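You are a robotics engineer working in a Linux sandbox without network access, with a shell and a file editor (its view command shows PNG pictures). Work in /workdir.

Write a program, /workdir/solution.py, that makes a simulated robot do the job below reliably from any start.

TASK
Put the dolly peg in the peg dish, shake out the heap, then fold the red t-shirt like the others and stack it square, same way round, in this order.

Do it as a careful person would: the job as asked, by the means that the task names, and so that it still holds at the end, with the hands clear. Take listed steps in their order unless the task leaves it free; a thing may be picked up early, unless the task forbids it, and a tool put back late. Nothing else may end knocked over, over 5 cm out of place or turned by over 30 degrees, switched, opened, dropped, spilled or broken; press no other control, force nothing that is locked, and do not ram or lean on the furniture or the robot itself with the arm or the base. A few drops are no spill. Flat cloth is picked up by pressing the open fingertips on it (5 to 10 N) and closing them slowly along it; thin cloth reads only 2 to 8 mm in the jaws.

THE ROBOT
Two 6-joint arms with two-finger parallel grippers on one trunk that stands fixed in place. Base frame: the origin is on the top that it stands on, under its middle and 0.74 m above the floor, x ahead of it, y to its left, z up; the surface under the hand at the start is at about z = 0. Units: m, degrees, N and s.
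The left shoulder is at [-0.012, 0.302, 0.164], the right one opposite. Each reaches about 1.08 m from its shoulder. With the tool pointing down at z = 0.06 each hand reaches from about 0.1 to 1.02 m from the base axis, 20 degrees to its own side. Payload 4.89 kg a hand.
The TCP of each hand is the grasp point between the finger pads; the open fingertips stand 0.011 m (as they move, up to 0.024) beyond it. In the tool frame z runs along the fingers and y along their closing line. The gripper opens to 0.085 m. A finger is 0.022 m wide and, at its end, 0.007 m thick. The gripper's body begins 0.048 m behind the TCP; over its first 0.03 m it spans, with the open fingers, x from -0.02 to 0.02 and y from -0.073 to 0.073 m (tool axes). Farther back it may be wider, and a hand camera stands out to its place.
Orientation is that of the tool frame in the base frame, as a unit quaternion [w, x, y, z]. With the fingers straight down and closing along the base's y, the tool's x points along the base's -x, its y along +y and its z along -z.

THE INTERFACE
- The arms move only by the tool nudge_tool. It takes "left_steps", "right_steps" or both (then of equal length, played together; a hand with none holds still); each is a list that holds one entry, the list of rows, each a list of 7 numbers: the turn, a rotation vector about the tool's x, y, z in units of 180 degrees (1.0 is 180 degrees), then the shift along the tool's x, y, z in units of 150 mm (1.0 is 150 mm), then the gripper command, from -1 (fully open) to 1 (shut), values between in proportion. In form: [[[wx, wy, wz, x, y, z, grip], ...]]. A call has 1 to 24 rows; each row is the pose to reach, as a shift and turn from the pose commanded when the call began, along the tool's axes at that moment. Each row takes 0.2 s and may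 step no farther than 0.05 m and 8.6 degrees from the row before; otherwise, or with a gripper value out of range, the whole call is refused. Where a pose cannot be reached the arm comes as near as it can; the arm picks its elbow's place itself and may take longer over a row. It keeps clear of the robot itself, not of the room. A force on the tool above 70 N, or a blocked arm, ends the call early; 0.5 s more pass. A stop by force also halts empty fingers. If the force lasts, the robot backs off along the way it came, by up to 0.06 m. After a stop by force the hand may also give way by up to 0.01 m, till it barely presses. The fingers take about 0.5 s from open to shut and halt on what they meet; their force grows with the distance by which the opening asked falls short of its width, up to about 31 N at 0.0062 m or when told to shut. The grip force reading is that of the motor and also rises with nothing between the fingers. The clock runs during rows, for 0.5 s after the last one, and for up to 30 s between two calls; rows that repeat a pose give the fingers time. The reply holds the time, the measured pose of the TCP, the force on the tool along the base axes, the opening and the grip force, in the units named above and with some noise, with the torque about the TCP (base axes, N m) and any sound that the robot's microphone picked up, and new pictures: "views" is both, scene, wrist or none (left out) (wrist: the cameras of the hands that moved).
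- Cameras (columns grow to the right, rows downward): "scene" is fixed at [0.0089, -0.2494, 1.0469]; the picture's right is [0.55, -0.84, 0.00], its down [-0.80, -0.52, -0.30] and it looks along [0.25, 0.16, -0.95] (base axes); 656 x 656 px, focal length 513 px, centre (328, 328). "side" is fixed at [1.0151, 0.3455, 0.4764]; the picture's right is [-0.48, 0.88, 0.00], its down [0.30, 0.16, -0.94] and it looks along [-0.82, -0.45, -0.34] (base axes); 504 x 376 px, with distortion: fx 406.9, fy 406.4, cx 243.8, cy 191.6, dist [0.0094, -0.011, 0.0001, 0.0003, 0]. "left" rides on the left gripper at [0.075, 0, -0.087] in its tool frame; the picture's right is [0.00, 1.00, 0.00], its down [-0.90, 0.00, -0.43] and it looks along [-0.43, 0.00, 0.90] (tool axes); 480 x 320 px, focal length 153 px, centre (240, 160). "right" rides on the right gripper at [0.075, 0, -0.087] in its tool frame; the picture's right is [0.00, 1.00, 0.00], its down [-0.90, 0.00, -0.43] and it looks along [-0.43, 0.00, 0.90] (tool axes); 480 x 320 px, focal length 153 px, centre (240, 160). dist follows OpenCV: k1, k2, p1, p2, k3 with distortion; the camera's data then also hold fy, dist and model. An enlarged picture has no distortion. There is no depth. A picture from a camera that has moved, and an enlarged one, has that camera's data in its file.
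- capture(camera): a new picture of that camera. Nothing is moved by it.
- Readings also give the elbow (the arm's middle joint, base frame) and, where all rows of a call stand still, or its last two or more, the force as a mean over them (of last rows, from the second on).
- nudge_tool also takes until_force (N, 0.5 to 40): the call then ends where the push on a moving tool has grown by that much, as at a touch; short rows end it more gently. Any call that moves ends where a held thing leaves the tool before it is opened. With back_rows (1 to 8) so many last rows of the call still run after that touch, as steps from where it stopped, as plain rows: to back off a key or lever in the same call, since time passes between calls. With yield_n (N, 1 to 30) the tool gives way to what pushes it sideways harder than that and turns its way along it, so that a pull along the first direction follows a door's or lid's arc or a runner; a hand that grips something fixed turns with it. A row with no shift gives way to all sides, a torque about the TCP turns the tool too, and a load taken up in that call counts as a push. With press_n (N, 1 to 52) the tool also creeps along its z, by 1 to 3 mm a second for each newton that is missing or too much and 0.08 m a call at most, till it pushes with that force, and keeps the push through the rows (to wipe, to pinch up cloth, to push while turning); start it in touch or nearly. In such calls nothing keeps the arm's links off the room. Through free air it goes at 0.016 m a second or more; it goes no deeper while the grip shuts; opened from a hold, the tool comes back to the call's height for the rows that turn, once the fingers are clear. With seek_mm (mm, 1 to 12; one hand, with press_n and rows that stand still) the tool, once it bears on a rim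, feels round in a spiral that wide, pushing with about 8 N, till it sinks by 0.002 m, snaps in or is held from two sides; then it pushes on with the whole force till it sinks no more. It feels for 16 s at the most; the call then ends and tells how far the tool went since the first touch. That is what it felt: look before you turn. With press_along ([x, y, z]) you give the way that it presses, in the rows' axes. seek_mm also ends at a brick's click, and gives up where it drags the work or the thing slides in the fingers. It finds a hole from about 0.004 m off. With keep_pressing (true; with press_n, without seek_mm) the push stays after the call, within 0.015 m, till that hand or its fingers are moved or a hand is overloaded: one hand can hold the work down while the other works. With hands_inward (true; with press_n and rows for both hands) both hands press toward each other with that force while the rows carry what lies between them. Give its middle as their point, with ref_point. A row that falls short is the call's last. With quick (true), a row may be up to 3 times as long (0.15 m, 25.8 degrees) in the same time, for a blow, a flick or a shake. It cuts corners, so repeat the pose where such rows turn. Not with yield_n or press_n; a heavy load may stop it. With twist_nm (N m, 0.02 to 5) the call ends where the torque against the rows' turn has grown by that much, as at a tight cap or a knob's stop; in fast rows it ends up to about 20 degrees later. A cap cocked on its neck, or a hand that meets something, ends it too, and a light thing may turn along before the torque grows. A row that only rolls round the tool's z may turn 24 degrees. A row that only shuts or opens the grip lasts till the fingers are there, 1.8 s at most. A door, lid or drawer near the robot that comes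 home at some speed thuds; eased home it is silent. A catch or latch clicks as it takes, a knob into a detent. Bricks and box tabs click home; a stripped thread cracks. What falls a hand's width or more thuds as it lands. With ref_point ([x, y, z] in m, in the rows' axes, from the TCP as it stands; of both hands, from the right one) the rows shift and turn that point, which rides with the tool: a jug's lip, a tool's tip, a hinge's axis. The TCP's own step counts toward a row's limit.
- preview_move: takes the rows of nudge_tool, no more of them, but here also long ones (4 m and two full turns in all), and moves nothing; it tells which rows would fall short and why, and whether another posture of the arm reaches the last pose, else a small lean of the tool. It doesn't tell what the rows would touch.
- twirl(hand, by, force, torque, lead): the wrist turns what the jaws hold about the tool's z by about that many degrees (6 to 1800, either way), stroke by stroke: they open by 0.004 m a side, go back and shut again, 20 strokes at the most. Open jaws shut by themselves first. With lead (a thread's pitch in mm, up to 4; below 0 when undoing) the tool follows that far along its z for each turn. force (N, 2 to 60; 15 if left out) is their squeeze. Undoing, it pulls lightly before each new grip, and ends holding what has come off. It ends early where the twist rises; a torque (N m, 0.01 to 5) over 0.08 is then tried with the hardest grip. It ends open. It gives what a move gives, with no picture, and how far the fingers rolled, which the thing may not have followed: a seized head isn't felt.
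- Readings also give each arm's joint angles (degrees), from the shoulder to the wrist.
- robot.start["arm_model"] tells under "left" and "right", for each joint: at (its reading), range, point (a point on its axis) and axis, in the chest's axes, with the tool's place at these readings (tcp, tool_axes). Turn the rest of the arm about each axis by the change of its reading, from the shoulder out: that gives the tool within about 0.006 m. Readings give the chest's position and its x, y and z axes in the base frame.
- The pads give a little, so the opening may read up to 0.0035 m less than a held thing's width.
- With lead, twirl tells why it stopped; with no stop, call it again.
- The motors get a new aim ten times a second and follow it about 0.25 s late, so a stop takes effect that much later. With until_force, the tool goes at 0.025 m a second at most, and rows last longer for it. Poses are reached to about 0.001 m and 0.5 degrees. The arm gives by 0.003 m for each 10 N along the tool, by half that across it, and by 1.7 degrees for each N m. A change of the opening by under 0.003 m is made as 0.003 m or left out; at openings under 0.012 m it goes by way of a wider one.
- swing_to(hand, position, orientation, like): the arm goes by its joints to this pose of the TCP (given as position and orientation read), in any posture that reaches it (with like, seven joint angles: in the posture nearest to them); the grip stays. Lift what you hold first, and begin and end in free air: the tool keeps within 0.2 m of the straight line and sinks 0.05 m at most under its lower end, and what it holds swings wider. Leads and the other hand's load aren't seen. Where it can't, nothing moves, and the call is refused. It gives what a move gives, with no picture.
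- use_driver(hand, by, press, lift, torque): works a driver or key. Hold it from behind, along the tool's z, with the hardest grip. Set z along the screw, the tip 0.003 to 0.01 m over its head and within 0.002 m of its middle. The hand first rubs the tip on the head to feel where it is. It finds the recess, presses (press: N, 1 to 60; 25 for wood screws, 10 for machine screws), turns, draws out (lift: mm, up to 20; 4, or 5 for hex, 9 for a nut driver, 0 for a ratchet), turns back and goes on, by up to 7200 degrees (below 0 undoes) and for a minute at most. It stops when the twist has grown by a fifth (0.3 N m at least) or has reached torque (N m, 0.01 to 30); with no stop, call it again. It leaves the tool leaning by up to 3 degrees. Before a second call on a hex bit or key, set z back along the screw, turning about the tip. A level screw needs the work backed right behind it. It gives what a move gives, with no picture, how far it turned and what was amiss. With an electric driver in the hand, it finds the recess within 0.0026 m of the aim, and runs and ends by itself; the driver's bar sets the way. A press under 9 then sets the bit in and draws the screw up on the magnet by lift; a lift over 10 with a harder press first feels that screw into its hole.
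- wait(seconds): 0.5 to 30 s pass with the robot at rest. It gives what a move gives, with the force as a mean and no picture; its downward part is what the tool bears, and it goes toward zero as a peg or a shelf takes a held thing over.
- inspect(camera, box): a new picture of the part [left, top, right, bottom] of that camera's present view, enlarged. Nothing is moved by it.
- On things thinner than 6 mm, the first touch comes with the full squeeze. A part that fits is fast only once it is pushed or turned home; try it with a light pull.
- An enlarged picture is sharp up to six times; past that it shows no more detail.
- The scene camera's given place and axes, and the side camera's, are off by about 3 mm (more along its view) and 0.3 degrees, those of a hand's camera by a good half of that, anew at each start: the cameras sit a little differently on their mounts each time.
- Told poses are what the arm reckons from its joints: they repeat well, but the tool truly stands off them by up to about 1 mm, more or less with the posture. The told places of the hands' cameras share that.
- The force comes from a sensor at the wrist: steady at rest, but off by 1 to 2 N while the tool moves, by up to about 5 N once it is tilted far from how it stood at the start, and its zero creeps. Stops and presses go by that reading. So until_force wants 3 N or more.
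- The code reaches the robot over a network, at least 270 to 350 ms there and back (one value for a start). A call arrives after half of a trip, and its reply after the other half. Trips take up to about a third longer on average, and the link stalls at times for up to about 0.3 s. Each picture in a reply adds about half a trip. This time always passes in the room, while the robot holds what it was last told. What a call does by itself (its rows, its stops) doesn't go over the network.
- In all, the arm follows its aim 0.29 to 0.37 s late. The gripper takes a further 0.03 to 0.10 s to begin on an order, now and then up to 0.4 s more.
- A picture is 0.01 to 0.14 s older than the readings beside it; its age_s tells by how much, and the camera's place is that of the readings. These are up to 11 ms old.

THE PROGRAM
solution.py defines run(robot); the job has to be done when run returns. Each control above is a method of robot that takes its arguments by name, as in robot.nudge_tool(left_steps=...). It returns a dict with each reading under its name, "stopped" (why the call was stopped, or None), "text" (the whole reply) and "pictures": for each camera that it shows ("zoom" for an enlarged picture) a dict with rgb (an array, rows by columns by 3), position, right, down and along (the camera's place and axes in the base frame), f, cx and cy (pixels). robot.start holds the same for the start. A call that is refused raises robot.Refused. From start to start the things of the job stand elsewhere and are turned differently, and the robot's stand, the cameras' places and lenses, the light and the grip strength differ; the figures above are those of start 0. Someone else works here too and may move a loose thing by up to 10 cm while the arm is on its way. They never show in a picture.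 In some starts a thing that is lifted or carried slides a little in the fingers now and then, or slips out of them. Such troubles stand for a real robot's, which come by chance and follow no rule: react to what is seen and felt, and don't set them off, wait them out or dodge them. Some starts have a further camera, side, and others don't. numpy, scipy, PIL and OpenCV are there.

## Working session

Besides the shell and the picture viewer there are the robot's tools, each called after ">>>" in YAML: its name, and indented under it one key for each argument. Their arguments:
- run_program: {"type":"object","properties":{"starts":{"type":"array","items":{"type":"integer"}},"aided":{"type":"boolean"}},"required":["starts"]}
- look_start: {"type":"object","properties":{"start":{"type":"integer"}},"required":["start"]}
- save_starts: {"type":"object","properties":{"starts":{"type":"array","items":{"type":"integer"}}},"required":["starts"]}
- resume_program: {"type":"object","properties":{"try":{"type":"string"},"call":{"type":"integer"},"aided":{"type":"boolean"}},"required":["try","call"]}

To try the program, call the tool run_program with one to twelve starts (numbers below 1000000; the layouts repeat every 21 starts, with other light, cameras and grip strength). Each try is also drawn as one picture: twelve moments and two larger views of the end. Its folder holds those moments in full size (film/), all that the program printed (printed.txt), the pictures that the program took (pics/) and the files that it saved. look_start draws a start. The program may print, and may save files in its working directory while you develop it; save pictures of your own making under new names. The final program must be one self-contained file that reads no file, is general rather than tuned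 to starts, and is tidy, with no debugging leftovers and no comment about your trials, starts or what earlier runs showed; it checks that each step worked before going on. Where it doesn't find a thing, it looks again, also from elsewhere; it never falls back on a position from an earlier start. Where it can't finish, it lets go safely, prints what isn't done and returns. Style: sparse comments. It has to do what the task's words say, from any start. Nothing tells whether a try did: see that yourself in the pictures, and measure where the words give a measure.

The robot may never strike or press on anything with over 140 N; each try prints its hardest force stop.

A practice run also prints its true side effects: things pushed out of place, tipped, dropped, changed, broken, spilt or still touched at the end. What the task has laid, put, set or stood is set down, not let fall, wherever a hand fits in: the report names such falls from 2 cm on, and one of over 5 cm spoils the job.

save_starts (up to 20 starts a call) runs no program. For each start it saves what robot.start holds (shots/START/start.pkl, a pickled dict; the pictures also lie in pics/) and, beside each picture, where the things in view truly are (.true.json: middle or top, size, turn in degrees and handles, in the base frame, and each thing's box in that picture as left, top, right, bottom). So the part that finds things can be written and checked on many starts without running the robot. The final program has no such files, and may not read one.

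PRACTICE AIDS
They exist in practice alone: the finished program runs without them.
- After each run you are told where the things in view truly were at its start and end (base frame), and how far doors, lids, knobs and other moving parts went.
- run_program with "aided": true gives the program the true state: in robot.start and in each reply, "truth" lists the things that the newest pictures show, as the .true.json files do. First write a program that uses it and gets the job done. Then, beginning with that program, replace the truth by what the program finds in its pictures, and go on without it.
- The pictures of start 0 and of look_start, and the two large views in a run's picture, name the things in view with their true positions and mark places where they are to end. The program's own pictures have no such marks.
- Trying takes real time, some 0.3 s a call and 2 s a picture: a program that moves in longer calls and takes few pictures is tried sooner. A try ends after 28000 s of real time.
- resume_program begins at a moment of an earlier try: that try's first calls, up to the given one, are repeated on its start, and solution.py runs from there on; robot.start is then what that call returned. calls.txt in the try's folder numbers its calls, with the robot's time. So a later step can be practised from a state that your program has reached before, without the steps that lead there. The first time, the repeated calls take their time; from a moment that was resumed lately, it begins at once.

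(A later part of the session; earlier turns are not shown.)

```bash
cd /workdir && ls && cat build.sh && wc -l src/*.py && cat src/a_head.py src/x_dbg.py src/b_arms.py
```

```text
build.sh
dev.py
grid.py
lay.json
lay2.json
m.py
mock.py
old
pics
runs
sh.py
shots
solution.py
src
start0
t1.py
t2.py
t3.py
t4.py
t5.py
t6.py
t7.py
t8.py
t9.py
t_fk.py
tools.py
top.py
v
cd /workdir/src; cat a_head.py x_dbg.py b_arms.py c_view.py d_shirt.py e_room.py f_cloth.py g_job.py "$@" > ../solution.py
    55 src/a_head.py
   323 src/b_arms.py
   167 src/c_view.py
   110 src/d_shirt.py
    27 src/e1.py
    52 src/e2.py
    34 src/e3.py
    35 src/e4.py
    54 src/e5.py
    42 src/e6.py
    34 src/e7.py
    30 src/e8.py
    42 src/e9.py
   189 src/e_room.py
   191 src/f_cloth.py
   496 src/g_job.py
    75 src/motion0.py
    49 src/util0.py
    76 src/x2.py
    10 src/x_dbg.py
     1 src/x_model.py
    63 src/x_util.py
     1 src/x_var.py
  2156 total
"""Put the dolly peg in its dish, shake out the red t-shirt, fold it like the others and stack it."""
import itertools

import cv2
import numpy as np
from scipy import ndimage, optimize
from scipy.spatial.transform import Rotation

HANDS = ("left", "right")
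SIDE = {"left": 1, "right": -1}
OTHER = {"left": "right", "right": "left"}
WIDE = 0.085
UP = np.array([0.0, 0.0, 1.0])


class GiveUp(Exception):
    pass


def first(items):
    return items[0]


def norm(v):
    return np.linalg.norm(v, axis=-1)


def unit(v):
    v = np.asarray(v, float)
    return v / np.maximum(norm(v), 1e-9)[..., None]


def heading(v):
    v = np.asarray(v, float)
    return np.degrees(np.arctan2(v[..., 1], v[..., 0]))


def towards(angle):
    return np.stack([np.cos(np.radians(angle)), np.sin(np.radians(angle))], -1)


def across(v):
    v = np.asarray(v, float)
    return np.stack([-v[..., 1], v[..., 0]], -1)


def wrap(angle, period=360):
    return (angle + period / 2) % period - period / 2


def at_height(xy, z):
    xy = np.asarray(xy, float)[..., :2]
    return np.concatenate([xy, np.broadcast_to(z, xy.shape[:-1])[..., None]], -1)


import time as _t
_T0 = _t.time(); _LOG = []
VAR = dict(shift=0.025, extra=0.012, rise=0.3, tries=1)
def log(*a):
    line = ' '.join(str(x) for x in a); _LOG.append(line)
    if VAR.get('print'): print(line)
    else: open('log.txt', 'a').write(line + '\n')
def truth(arms):
    return [(x.get('lies_open'), x.get('top_z')) for x in arms.now.get('truth', []) if x['name'] == 'red t-shirt'] or ''
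np.set_printoptions(suppress=True, linewidth=200)
# ---------------------------------------------------------------- arms
# A pose is [x, y, z, yaw, lean x, lean y, opening] of the shut fingertips. At yaw 0 the jaws close
# along the base's y; the lean (degrees) is the way that the fingers point, off the vertical.

TIP = 0.0243
CAMERA = np.array([0.075, 0, -0.088 - TIP])
LEANS = np.vstack([[0, 0]] + [size * towards(np.arange(n) * 360 / n) for size, n in ((11, 6), (23, 12), (37, 14))])


def pose(xy, z, yaw, opening=0.0, lean=(0, 0)):
    xy, lean = np.asarray(xy, float), np.asarray(lean, float)
    return np.stack(np.broadcast_arrays(xy[..., 0], xy[..., 1], z, yaw, lean[..., 0], lean[..., 1], opening), -1)


def changed(old, xy=None, z=None, yaw=None, opening=None, lean=None):
    new = np.array(old, float)
    for where, value in ((slice(0, 2), xy), (2, z), (3, yaw), (slice(4, 6), lean), (6, opening)):
        if value is not None:
            new[..., where] = value
    return new


def tool_turn(poses):
    poses = np.atleast_2d(poses)
    nil = np.zeros(len(poses))
    lean = Rotation.from_rotvec(np.c_[poses[:, 5], -poses[:, 4], nil], degrees=True)
    return lean * Rotation.from_rotvec(np.c_[nil, nil, poses[:, 3]], degrees=True) * Rotation.from_quat([0, 1, 0, 0])


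def segment_gaps(a, b, c, d):
    u, v, w = b - a, d - c, a - c
    uu, uv, vv, uw, vw = (np.einsum("...i,...i", p, q) for p, q in ((u, u), (u, v), (v, v), (u, w), (v, w)))
    s = np.clip((uv * vw - vv * uw) / (uu * vv - uv ** 2 + 1e-12), 0, 1)
    t = np.clip((uv * s + vw) / (vv + 1e-12), 0, 1)
    s = np.clip((uv * t - uw) / (uu + 1e-12), 0, 1)
    return norm(w + s[..., None] * u - t[..., None] * v)


def least_gap(one, other):
    """Between two sets of capsules, each given as (starts, ends, radii)."""
    (a, b, r), (c, d, s) = one, other
    gaps = segment_gaps(a[..., :, None, :], b[..., :, None, :], c[..., None, :, :], d[..., None, :, :])
    return (gaps - r[:, None] - s).min((-1, -2))


def some(capsules, which):
    return capsules[0][..., which, :], capsules[1][..., which, :], capsules[2][which]


def lack(value, least):
    return np.maximum(least - value, 0)


class Arm:
    """Reach and outline (capsules, from the base out to the hand's camera) of one arm."""
    RADII = np.array([0.075, 0.062, 0.052, 0.062, 0.044, 0.042, 0.042, 0.042, 0.022, 0.014, 0.022])
    MAST = (np.array([[0.03, 0, 0.03], [-0.04, 0, 0.1]]), np.array([[-0.04, 0, 0.1], [-0.04, 0, 1]]), np.array([0.04, 0.03]))
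    NEAREST, FARTHEST = 0.21, 0.785

    def __init__(self, start, hand):
        model = start["arm_model"][hand]
        point = np.array(model["point"]) + start["chest position"]
        axis = np.array(model["axis"])
        self.side, self.base = SIDE[hand], point[0]
        flat = point - np.outer((point - self.base) @ axis[1], axis[1])
        wrist = point[5] + axis[5] * ((point[6] - point[5]) @ axis[5])
        self.upper, self.fore = norm(flat[3] - flat[1]), norm(flat[4] - flat[3])
        self.offset, self.link = abs((wrist - self.base) @ axis[1]), norm(wrist - point[5])
        self.tool = norm(np.array(model["tcp"]) + start["chest position"] - wrist) + TIP

    def solve(self, poses):
        poses = np.atleast_2d(poses)
        axes = tool_turn(poses).as_matrix()
        wrist = poses[:, :3] - self.tool * axes[..., 2]
        out = (wrist - self.base)[:, :2]
        swing = heading(out) + self.side * np.degrees(np.arcsin(self.offset / np.maximum(norm(out), self.offset)))
        ahead = at_height(towards(swing), 0)
        inward = self.side * np.cross(ahead, UP)
        link = unit(self.side * np.cross(inward, axes[..., 2]))
        knuckle = wrist - self.link * link - self.offset * inward
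        return dict(axes=axes, wrist=wrist, swing=swing, ahead=ahead, inward=inward, link=link, knuckle=knuckle,
                    span=norm(knuckle - self.base), radial=((knuckle - self.base) * ahead).sum(-1))

    def slack(self, poses):
        """By how much (m) the poses lie inside the arm's easy reach."""
        s = self.solve(poses)
        return np.minimum.reduce([self.FARTHEST - s["span"], s["span"] - self.NEAREST, s["radial"] - 0.13])

    def leaned(self, poses, most=55):
        """The poses, leaned away from the base or toward it as little as reach asks."""
        poses = np.array(np.atleast_2d(poses), float)
        short = np.nonzero(self.slack(poses) < 0)[0]
        if len(short):
            far = self.solve(poses[short])["span"] > self.FARTHEST
            way = unit(poses[short, :2] - self.base[:2]) * np.where(far, 1, -1)[:, None]
            low, high = np.zeros(len(short)), lack((poses[short, 4:6] * way).sum(-1), most)
            for _ in range(8):
                trial = poses[short]
                trial[:, 4:6] += way * (low + high)[:, None] / 2
                good = self.slack(trial) >= 0
                low, high = np.where(good, low, (low + high) / 2), np.where(good, (low + high) / 2, high)
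            poses[short, 4:6] += way * high[:, None]
        return poses

    def capsules(self, poses):
        poses = np.atleast_2d(poses)
        s = self.solve(poses)
        tip, inward, knuckle, wrist = poses[:, :3], s["inward"], s["knuckle"], s["wrist"]
        base = self.base + 0 * tip
        x, y, z = s["axes"].transpose(2, 0, 1)
        span = np.minimum(s["span"], self.upper + self.fore - 1e-4)
        rise = np.arctan2(knuckle[:, 2] - base[:, 2], s["radial"])
        rise += np.arccos(np.clip((span ** 2 + self.upper ** 2 - self.fore ** 2) / (2 * span * self.upper), -1, 1))
        elbow = base + self.upper * (np.cos(rise)[:, None] * s["ahead"] + np.sin(rise)[:, None] * UP)
        jaws, pads = np.maximum(poses[:, 6:] / 2 + 0.01, 0.042) * y, poses[:, 6:] / 2 * y
        ends = [(base - 0.12 * UP, base), (base, base + 0.16 * inward), (base + 0.138 * inward, elbow + 0.138 * inward),
                (elbow + 0.16 * inward, elbow), (elbow, knuckle), (knuckle - 0.02 * inward, knuckle + self.offset * inward),
                (wrist - (self.link + 0.03) * s["link"], wrist), (wrist - 0.03 * z, tip - 0.134 * z),
                (tip - 0.079 * z - jaws, tip - 0.079 * z + jaws), (tip - 0.024 * z - pads, tip - 0.024 * z + pads),
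                (tip - 0.144 * z, tip - 0.119 * z + 0.075 * x)]
        return (*np.array(ends).transpose(1, 2, 0, 3), self.RADII)

    def strain(self, poses, ground):
        """A penalty for poses out of reach, wound up, or near the table, the mast or the arm's own base."""
        poses = np.atleast_2d(poses)
        body = self.capsules(poses)
        a, b, radii = some(body, [5, 6, 7, 8, 10])
        height = np.minimum(*[p[..., 2] - ground(p[..., :2]) for p in (a, b)]) - radii
        mast = least_gap(some(body, slice(2, None)), self.MAST)
        own = least_gap(some(body, slice(7, None)), some(body, slice(0, 3)))
        twist = np.abs(poses[:, 3] - self.solve(poses)["swing"])
        return (4000 * (lack(self.slack(poses), -0.002) + lack(height.min(-1), 0.01)) + 6 * lack(152, twist)
                + 2000 * (lack(mast, 0.03) + lack(own, 0.025)))

    def yaw_near(self, xy, yaw, period=360):
        """The equal of a yaw that winds the wrist least."""
        easy = self.solve(pose(xy, 0.1, 0))["swing"].reshape(np.shape(xy)[:-1])
        return easy + wrap(yaw - easy, period)


class Arms:
    """Plans and plays runs of poses on both arms and keeps track of what was commanded."""
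    MARGIN = 0.04

    def __init__(self, robot):
        self.robot, self.now = robot, dict(robot.start)
        self.arm = {h: Arm(robot.start, h) for h in HANDS}
        self.sent = {h: pose((0, 0), 0, 0, min(self.opening(h), WIDE)) for h in HANDS}
        self.ground = lambda xy: 0 * xy[..., 0]
        for h in HANDS:
            self.reread(h)

    def call(self, name, **arguments):
        reply = getattr(self.robot, name)(**arguments)
        self.now.update(reply)
        return reply

    def turn(self, hand):
        return Rotation.from_quat(np.roll(self.now[hand + "_orientation"], -1))

    def place(self, hand):
        return self.now[hand + "_position"] + self.turn(hand).apply(TIP * UP)

    def opening(self, hand):
        return self.now[hand + "_opening"]

    def reread(self, hand):
        z, place = self.turn(hand).apply(UP), self.place(hand)
        lean = unit(z[:2]) * np.degrees(np.arccos(np.clip(-z[2], -1, 1)))
        upright = Rotation.from_rotvec([-lean[1], lean[0], 0], degrees=True) * self.turn(hand)
        yaw = self.arm[hand].yaw_near(place[:2], heading(upright.apply([-1, 0, 0])))
        self.sent[hand] = pose(place, place[2], yaw, self.sent[hand][6], lean)

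    def body(self, hand, poses=None):
        return self.arm[hand].capsules(self.sent[hand] if poses is None else poses)

    def clearance(self, poses):
        return least_gap(*[self.body(h, poses.get(h)) for h in HANDS])

    def awkward(self, hand, wanted, taken):
        """The cost of taking one pose for another; near the table a lean along the jaws costs most."""
        extra = taken[:, 4:6] - wanted[:, 4:6]
        askew = np.abs((extra * towards(taken[:, 3] + 90)).sum(-1))
        low = wanted[:, 2] < 0.012
        return (0.2 + 0.4 * low) * norm(extra) + 1.2 * low * askew + self.arm[hand].strain(taken, self.ground)

    def leanings(self, hand, wanted):
        """A pose with every spare lean, and their costs."""
        taken = self.arm[hand].leaned(changed([wanted] * len(LEANS), lean=wanted[4:6] + LEANS))
        return taken, self.awkward(hand, wanted[None], taken)

    def choices(self, wanted):
        """The leanings of both hands, and the cost of each pair of them."""
        taken, cost = zip(*[self.leanings(h, wanted[h]) if h in wanted else (self.sent[h][None], np.zeros(1)) for h in HANDS])
        taken = dict(zip(HANDS, taken))
        (a, b, radii), right = (self.body(h, taken[h]) for h in HANDS)
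        gap = least_gap((a[:, None], b[:, None], radii), right)
        return taken, cost[0][:, None] + cost[1] + 2000 * lack(gap, self.MARGIN)

    def plain_cost(self, ways):
        taken = {h: self.arm[h].leaned(w) for h, w in ways.items()}
        strain = sum(self.arm[h].strain(t, self.ground) for h, t in taken.items())
        return taken, strain + 2000 * lack(self.clearance(taken), self.MARGIN)

    def eased(self, ways):
        """The ways, with the leans that keep the arms clear of each other and of the room."""
        ways = self.track(ways, 0.12, 40)
        taken, cost = self.plain_cost(ways)
        if cost.max() < 1:
            return taken
        last, total, trail = {h: self.sent[h][None] for h in HANDS}, np.zeros((1, 1)), []
        for wanted in zip(*ways.values()):
            taken, cost = self.choices(dict(zip(ways, wanted)))
            left, right = (norm(last[h][:, None, 4:6] - taken[h][:, 4:6]) ** 2 / 60 for h in HANDS)
            by_left = total[:, None, :] + left[:, :, None]
            by_both = by_left.min(0)[:, :, None] + right
            trail.append((taken, by_left.argmin(0), by_both.argmin(1)))
            last, total = taken, by_both.min(1) + cost
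        i, j = np.unravel_index(total.argmin(), total.shape)
        best = {h: [] for h in HANDS}
        for taken, left, right in trail[::-1]:
            best["left"].append(taken["left"][i])
            best["right"].append(taken["right"][j])
            i, j = left[i, right[i, j]], right[i, j]
        return {h: np.array(best[h][::-1]) for h in ways}

    def track(self, ways, step=0.048, turn=8.2):
        """Rows (as poses) through the waypoints; all hands pass their n-th waypoints together."""
        last, rows = self.sent, {h: [] for h in ways}
        for goals in zip(*ways.values()):
            goals = dict(zip(ways, goals))
            count = int(np.ceil(max(max(norm(goal[:3] - last[h][:3]) / step, norm(goal[3:6] - last[h][3:6]) / turn, 1)
                                    for h, goal in goals.items())))
            for h, goal in goals.items():
                rows[h] += list(np.linspace(last[h], goal, count + 1)[1:])
            last = goals
        return {h: np.array(r) for h, r in rows.items()}

    def play(self, track, **options):
        """Sends the rows; returns whether all of them ran."""
        track = {h: self.arm[h].leaned(t) for h, t in track.items()}
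        limit = (0.149, 25.5) if options.get("quick") else (0.0495, 8.5)
        while True:
            before, over = {h: np.vstack([self.sent[h], t[:-1]]) for h, t in track.items()}, False
            for h, t in track.items():
                was, will = tool_turn(before[h]), tool_turn(t)
                shift = t[:, :3] - before[h][:, :3] - will.apply(TIP * UP) + was.apply(TIP * UP)
                over = over | (norm(shift) > limit[0]) | (np.degrees((was.inv() * will).magnitude()) > limit[1])
            if not over.any():
                break
            track = {h: np.insert(t, np.nonzero(over)[0], ((t + before[h]) / 2)[over], 0) for h, t in track.items()}
        row = 0
        while row < len(over):
            count = min(24, len(over) - row)
            for h, t in track.items():
                wound = np.nonzero(norm(t[row:row + count, 3:6] - self.sent[h][3:6]) > 150)[0]
                count = min([count, *wound])
            if not self.send({h: t[row:row + count] for h, t in track.items()}, options):
                return False
            row += count
        return True

    def send(self, rows, options):
        steps = {}
        for h, t in rows.items():
            back = tool_turn(self.sent[h])[0].inv()
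            turn = back * tool_turn(t)
            shift = back.apply(t[:, :3] - self.sent[h][:3]) - turn.apply(TIP * UP) + TIP * UP
            grip = np.clip(1 - 2 * t[:, 6] / WIDE, -1, 1)
            steps[h + "_steps"] = [np.c_[turn.as_rotvec() / np.pi, shift / 0.15, grip].tolist()]
        reply = self.call("nudge_tool", **steps, **options)
        done = not reply["stopped"] and all(norm(self.place(h) - t[-1, :3]) < 0.1 if "press_n" in options
                                            else norm(self.place(h) - t[-1, :3]) < 0.025 for h, t in rows.items())
        short = "out of reach" in reply["text"]
        for h, t in rows.items():
            steady = np.ptp(np.vstack([self.sent[h], t])[:, 3:6], axis=0).max() < 0.01
            opening = t[-1, 6] if done or np.ptp(t[:, 6]) == 0 else self.sent[h][6]
            self.sent[h] = changed(t[-1], opening=opening)
            if short or not (done or steady):
                self.reread(h)
            elif not done or "press_n" in options:
                self.sent[h][:3] = self.place(h)
        if short or not done: log('   STOP', reply['stopped'], [l for l in reply['text'].split('\n') if 'reach' in l or 'clear' in l or 'short' in l], {h: (t[-1].round(2).tolist(), self.sent[h].round(2).tolist()) for h, t in rows.items()}, 'gap %.3f' % self.clearance({})[0])  #DBG
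        return done

    def run(self, ways, step=0.048, rest=0, **options):
        track = self.track(ways, step, 20 if options.get("quick") else 8.2)
        return self.play({h: np.vstack([t] + [t[-1]] * rest) for h, t in track.items()}, **options)

    def go(self, ways, step=0.048, rest=0):
        return self.run(self.eased(ways), step, rest)

    def arc(self, hand, goal):
        """Waypoints that rise and swing round the arm's base to the goal."""
        base, now = self.arm[hand].base[:2], self.sent[hand]
        way = np.linspace(now, goal, 4)
        ends = np.array([now[:2], goal[:2]]) - base
        way[:, :2] = base + np.linspace(*norm(ends), 4)[:, None] * towards(np.linspace(*heading(ends), 4))
        way[:3, 2] = np.maximum(way[:3, 2], 0.15)
        way[1:, 6] = goal[6]
        return way

    def park(self, hand, busy):
        """A pose for an idle hand, clear of the other's poses and of what hangs from them."""
        arm, other = self.arm[hand], self.arm[OTHER[hand]]
        xy = arm.base[:2] + 0.42 * towards(arm.side * np.array([10, 35, 60, 85]))
        parks = np.vstack([changed(self.sent[hand], z=max(self.sent[hand][2], 0.25)),
                           pose(xy, 0.3, arm.yaw_near(xy, self.sent[hand][3], 60), self.sent[hand][6])])
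        a, b, radii = arm.capsules(parks)
        busy = other.leaned(np.vstack([busy, changed(busy, z=0.1)]))
        gap = least_gap((a[:, None], b[:, None], radii), other.capsules(busy)).min(1)
        return parks[np.argmax(np.minimum(gap, 0.1))]

    def fly(self, goals, busy=(), rest=0):
        """Brings free hands to their goals; a hand without a goal makes room."""
        goals = dict(goals)
        for h in set(HANDS) - set(goals):
            goals[h] = self.park(h, np.vstack([goals[OTHER[h]], *busy]))
        ways = {h: self.arc(h, goals[h]) for h in HANDS}
        orders = [ways] + [{h: np.vstack([ways[h], [goals[h]] * 3]), OTHER[h]: ways[OTHER[h]][[0, 0, 0, 0, 1, 2, 3]]}
                           for h in HANDS]
        costs = [self.plain_cost(self.track(order, 0.1, 40))[1].max() + 10 * bool(k) for k, order in enumerate(orders)]
        return self.run(self.eased(orders[np.argmin(costs)]), 0.1, rest, quick=True)
```

```bash
cd /workdir && cat src/c_view.py src/d_shirt.py
```

```text
# ---------------------------------------------------------------- pictures

class View:
    """A picture with its camera and the parts of the robot that stand in its way."""

    def __init__(self, picture, capsules=()):
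        self.rgb = np.ascontiguousarray(picture["rgb"])
        self.position = np.array(picture["position"], float)
        self.axes = np.array([picture["right"], picture["down"], picture["along"]], float)
        self.f, self.centre = picture["f"], np.array([picture["cx"], picture["cy"]]) - 0.5
        self.size = np.array(self.rgb.shape[1::-1])
        self.r, self.g, self.b = np.moveaxis(np.log(cv2.GaussianBlur(self.rgb.astype(np.float32), (0, 0), 0.8) + 4), -1, 0)
        self.open = np.ones(self.r.shape, np.uint8)
        for a, b, radius in capsules:
            for point in np.linspace(a, b, 30):
                depth = (point - self.position) @ self.axes[2]
                if depth > 0.03:
                    size = self.f * radius * norm(point - self.position) / depth ** 2
                    cv2.circle(self.open, np.int32(self.pixel(point)).tolist(), int(min(size, 400)), 0, -1)

    def pixel(self, points):
        local = (np.asarray(points, float) - self.position) @ self.axes.T
        return self.centre + self.f * local[..., :2] / np.maximum(local[..., 2:], 1e-3)

    def ground(self, pixels, z=0.0):
        rays = at_height((np.asarray(pixels, float) - self.centre) / self.f, 1.0) @ self.axes
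        return (self.position + rays * (z - self.position[2]) / np.minimum(rays[..., 2:], -1e-3))[..., :2]

    def sample(self, image, points, z=0.0):
        """The image's values where a grid of points at height z shows."""
        where = np.clip(self.pixel(at_height(points, z)), -9, 9999).astype(np.float32)
        return cv2.remap(np.asarray(image, np.float32), where[..., 0], where[..., 1], cv2.INTER_LINEAR)

    def tint(self):
        return np.dstack([self.r - self.g, self.b - self.g])

    def red(self):
        r, g, b = np.exp([self.r, self.g, self.b])
        return (r > 1.55 * g) & (r > 1.45 * b) & (g - b < 0.2 * (r - b))

    def outlines(self, mask, z):
        """Outlines of the mask's patches on the plane at z, the largest first."""
        rings = cv2.findContours(mask.astype(np.uint8), cv2.RETR_EXTERNAL, cv2.CHAIN_APPROX_NONE)[0]
        rings = [self.ground(ring[:, 0], z) for ring in rings if len(ring) > 12]
        return sorted((Outline(ring) for ring in rings if norm(ring).max() < 1.6), key=lambda o: -o.area)

    def whole(self, outline, z=0.0):
        """Whether all round the outline is in sight."""
        ring = outline.centre + (outline.ring - outline.centre) * 1.04
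        return self.sample(self.open, ring[None], z).mean() > 0.97

    def neckline(self, nape, z):
        """How clearly the dark arc of a front neckline shows behind a frame that stands on the nape."""
        along = np.radians(np.linspace(-62, 62, 40))
        arcs = np.array([np.c_[0.012 - (0.060 + out) * np.cos(along), (0.060 + out) * np.sin(along)]
                         for out in (-0.009, -0.006, -0.003, 0.003, 0.006, 0.009)])
        shade, best = cv2.GaussianBlur(self.r, (0, 0), 1.0), -1.0
        shifts = lattice(np.arange(-0.016, 0.0161, 0.002), np.arange(-0.02, 0.0201, 0.0025)).reshape(-1, 1, 1, 2)
        for angle in (-12, 0, 12):
            points = Frame(nape.origin, nape.angle + angle).world(arcs + shifts)
            values = self.sample(shade, points.reshape(-1, 40, 2), z).reshape(-1, 2, 3, 5, 8).mean((2, 4))
            best = max(best, np.sort(values[:, 1] - values[:, 0])[:, :2].mean(1).max())
        return best

    def find_box(self, feature, size, z, centre, radius, cell, allowed, rim=None):
        """Contrast and frame of the rectangle (or rim) that stands out best from all its sides."""
        (length, width), band = size, max(0.007, 2 * cell)

        def best_at(angle, centre, radius):
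            axis = np.arange(-radius, radius, cell)
            cells = lattice(axis, axis)
            points = Frame(centre, angle).world(cells)
            values = self.sample(feature, points, z)

            def mean(x, y, long, wide):
                blurred = cv2.blur(values, (round(wide / cell) | 1, round(long / cell) | 1))
                return np.roll(blurred, (-round(x / cell), -round(y / cell)), (0, 1))

            def sides(out, thick):
                return np.array([mean(way * (length / 2 + out), 0, thick, width * 0.8) for way in (1, -1)]
                                + [mean(0, way * (width / 2 + out), length * 0.9, thick) for way in (1, -1)])

            thirds = np.array([mean(k * length / 3, 0, length / 3, width) for k in (-1, 0, 1)])
            inner, outer = sides(-rim / 2, rim) if rim else thirds, sides(band / 2 + cell, band)
            score = (inner.min(0) - outer.max(0) + inner.mean(0) - outer.mean(0)) / 2
            score[(norm(cells) > radius - length / 2 - band) | ~allowed(points)] = -1
            peak = np.unravel_index(score.argmax(), score.shape)
            return score[peak], angle, *points[peak]

        _, angle, *centre = max(best_at(angle, centre, radius) for angle in range(0, 180, 6))
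        score, angle, *centre = max(best_at(angle + more, centre, length * 0.75) for more in range(-4, 5))
        return score, Frame(centre, angle)


class Frame:
    """Plane coordinates: along a heading from an origin, and to the left of it."""

    def __init__(self, origin, angle):
        self.origin, self.angle = np.array(origin, float), float(angle)
        self.axes = np.array([towards(angle), towards(angle + 90)])

    def world(self, local):
        return self.origin + np.asarray(local, float) @ self.axes

    def local(self, points):
        return (np.asarray(points, float) - self.origin) @ self.axes.T

    def beyond(self, points, size):
        """How far points lie outside a rectangle of this size about the origin."""
        return (np.abs(self.local(points)) - np.array(size) / 2).max(-1)


def lattice(xs, ys):
    return np.stack(np.meshgrid(xs, ys, indexing="ij"), -1)


def paint(polygons, corner, cell, shape):
    """Fills polygons on a raster whose first index runs along x."""
    image = np.zeros(shape, np.uint8)
    for polygon in polygons:
        if len(polygon) > 2:
            cv2.fillPoly(image, [np.int32(np.round((polygon - corner)[:, ::-1] / cell * 16))], 1, shift=4)
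    return image


def spaced(polygon, step):
    ring = np.vstack([polygon, polygon[:1]])
    run = np.r_[0, np.cumsum(norm(np.diff(ring, axis=0)))]
    stops = np.linspace(0, run[-1], max(int(run[-1] / step), 8), endpoint=False)
    return np.stack([np.interp(stops, run, ring[:, k]) for k in (0, 1)], -1)


class Outline:
    """A patch on the table, as a ring of points."""

    def __init__(self, ring):
        self.ring = ndimage.gaussian_filter1d(spaced(ring, 0.002), 0.7, axis=0, mode="wrap")
        self.polygon = self.ring.astype(np.float32)
        moments = cv2.moments(self.polygon * 1000)
        self.area = moments["m00"] / 1e6
        self.centre = np.array([moments["m10"], moments["m01"]]) / max(moments["m00"], 1e-9) / 1000

    def depth(self, point):
        """How far inside the point lies."""
        return cv2.pointPolygonTest(self.polygon * 1000, tuple(float(v) * 1000 for v in point), True) / 1000

    def box(self):
        """Middle, heading of the long side, length and width of the least rectangle round it."""
        middle, sides, angle = cv2.minAreaRect(self.polygon * 1000)
        return np.array(middle) / 1000, angle + 90 * (sides[1] > sides[0]), max(sides) / 1000, min(sides) / 1000

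    def nearest(self, point):
        return self.ring[np.argmin(norm(self.ring - point))]

    def farthest(self, way, near=None, within=0.04):
        ring = self.ring
        if near is not None:
            ring = ring[norm(ring - near) < max(within, norm(ring - near).min() + 0.01)]
        return ring[np.argmax(ring @ way)]

    def outward(self, point, radius=0.03):
        """The way out of the patch at a point of its edge."""
        around = lattice(*[np.arange(-radius, radius + 1e-6, 0.002)] * 2)
        inside = paint([self.ring], point - radius, 0.002, around.shape[:2]) * (norm(around) < radius)
        return -unit(around[inside > 0].sum(0))


# ---------------------------------------------------------------- the shirt's shape
# The cut of the tee, from the middle of the hem: [toward the collar, sideways].

CUT = dict(hem=(0, 0.159), armpit=(0.256, 0.157), cuff=(0.253, 0.198), tip=(0.342, 0.235),
           shoulder=(0.394, 0.128), neck=(0.422, 0.062), collar=(0.434, 0.052))
NAPE = np.array([0.418, 0.0])
PATTERN = np.array([*CUT.values(), NAPE, *[(s, -x) for s, x in list(CUT.values())[::-1]]])
MIDDLE = np.array([0.225, 0.0])


def mark(name, side):
    return np.array(CUT[name]) * (1, side)


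def clipped(polygon, normal, offset):
    """The part of the polygon on the near side of a line."""
    height, kept = polygon @ normal - offset, []
    for a, b, here, there in zip(polygon, np.roll(polygon, -1, 0), height, np.roll(height, -1)):
        if here <= 0:
            kept.append(a)
        if here * there < 0:
            kept.append(a + (b - a) * here / (here - there))
    return np.array(kept).reshape(-1, 2)


class Lie:
    """The pattern laid on the table, with the part beyond one crease turned over."""
    ROUNDING = 0.006

    def __init__(self, x, y, angle, crease=0.0, beyond=1.0):
        self.numbers = np.array([x, y, angle, crease, beyond], float)
        self.frame, self.normal, self.offset = Frame((x, y), angle), towards(crease), beyond + towards(crease) @ MIDDLE

    def turned(self, point):
        return np.asarray(point) @ self.normal > self.offset

    def world(self, points):
        over = np.maximum(np.asarray(points) @ self.normal - self.offset, 0)
        return self.frame.world(points - MIDDLE - (over + np.maximum(over - self.ROUNDING, 0))[..., None] * self.normal)

    def parts(self):
        return [self.world(clipped(PATTERN, way * self.normal, way * self.offset)) for way in (1, -1)]

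    def cover(self, point):
        """How far a point of the pattern lies from the other layer; below 0 where they overlap."""
        other = self.parts()[0 if self.turned(point) else 1]
        return -Outline(other).depth(self.world(point)) if len(other) > 2 else 1.0


class Matcher:
    """Finds the lie of the pattern that best explains an outline."""
    COARSE, FINE = (0.014, 48), (0.003, 240)

    def __init__(self):
        self.lies = [Lie(0, 0, 0)]
        for crease in range(0, 360, 8):
            far = ((PATTERN - MIDDLE) @ towards(crease)).max()
            self.lies += [Lie(0, 0, 0, crease, beyond) for beyond in np.arange(0, far - 0.03, 0.014)]
        cells = lattice(*[np.arange(self.FINE[1]) - self.FINE[1] / 2] * 2) * self.FINE[0]
        self.centres = np.array([cells[self.raster(lie.parts(), 0, *self.FINE) > 0].mean(0) for lie in self.lies])
        self.shapes = np.array([self.raster(lie.parts(), centre, *self.COARSE).ravel()
                                for lie, centre in zip(self.lies, self.centres)], np.float32)

    @staticmethod
    def raster(polygons, centre, cell, count):
        return paint(polygons, centre - np.full(2, cell * count / 2), cell, (count, count))

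    def misfit(self, lie, outline, seen):
        return np.count_nonzero(self.raster(lie.parts(), outline.centre, *self.FINE) != seen) / seen.sum()

    def fit(self, outline, flat=False):
        """Lies with their share of unexplained area, the best first."""
        angles = np.arange(0, 360, 5)
        turned = np.array([self.raster([Frame(outline.centre, a).local(outline.ring)], 0, *self.COARSE).ravel()
                           for a in angles], np.float32)
        shapes = self.shapes[:1] if flat else self.shapes
        wrong = shapes.sum(1)[:, None] + turned.sum(1) - 2 * shapes @ turned.T
        seen, guesses = self.raster([outline.ring], outline.centre, *self.FINE), []
        for k, a in zip(*np.unravel_index(np.argsort(wrong, axis=None)[:400], wrong.shape)):
            origin = outline.centre - Frame((0, 0), angles[a]).world(self.centres[k])
            lie = Lie(*origin, angles[a], *self.lies[k].numbers[3:])
            if len(guesses) < 5 and all(self.apart(lie, other) > 0.06 for other in guesses):
                guesses.append(lie)
        steps = np.array([0.008, 0.008, 3, 4, 0.008])[:3 if flat else 5]
        fits = []
        for lie in guesses:
            guess = lie.numbers[:len(steps)]
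            best = optimize.minimize(lambda v: self.misfit(Lie(*(guess + v * steps)), outline, seen), 0 * steps,
                                     method="Nelder-Mead", options=dict(maxfev=160, xatol=0.05, fatol=1e-3, initial_simplex=np.vstack(
                                         [0 * steps, np.eye(len(steps))])))
            fits.append((best.fun, Lie(*(guess + best.x * steps))))
        return sorted(fits, key=first)

    def flat(self, outline):
        """Misfit and frame of the pattern laid flat, set by the body alone, and the body's worst fault (m)."""
        misfit, lie = self.fit(outline, flat=True)[0]
        ring = spaced(PATTERN, 0.008)
        body = ring[(ring[:, 0] < 0.21) | (np.abs(ring[:, 1]) < 0.115)]

        def gaps(numbers):
            return np.array([outline.depth(p) for p in Frame(numbers[:2], numbers[2]).world(body)])
        best = optimize.least_squares(gaps, [*lie.world(np.zeros(2)), lie.frame.angle], loss="soft_l1", f_scale=0.003,
                                      x_scale=[0.01, 0.01, 2], diff_step=1e-3, max_nfev=20)
        return misfit, Frame(best.x[:2], best.x[2]), np.sort(np.abs(best.fun))[-4]

    @staticmethod
    def apart(one, other):
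        return min(norm(one.world(PATTERN) - other.world(PATTERN * (1, side))).max() for side in (1, -1))
```

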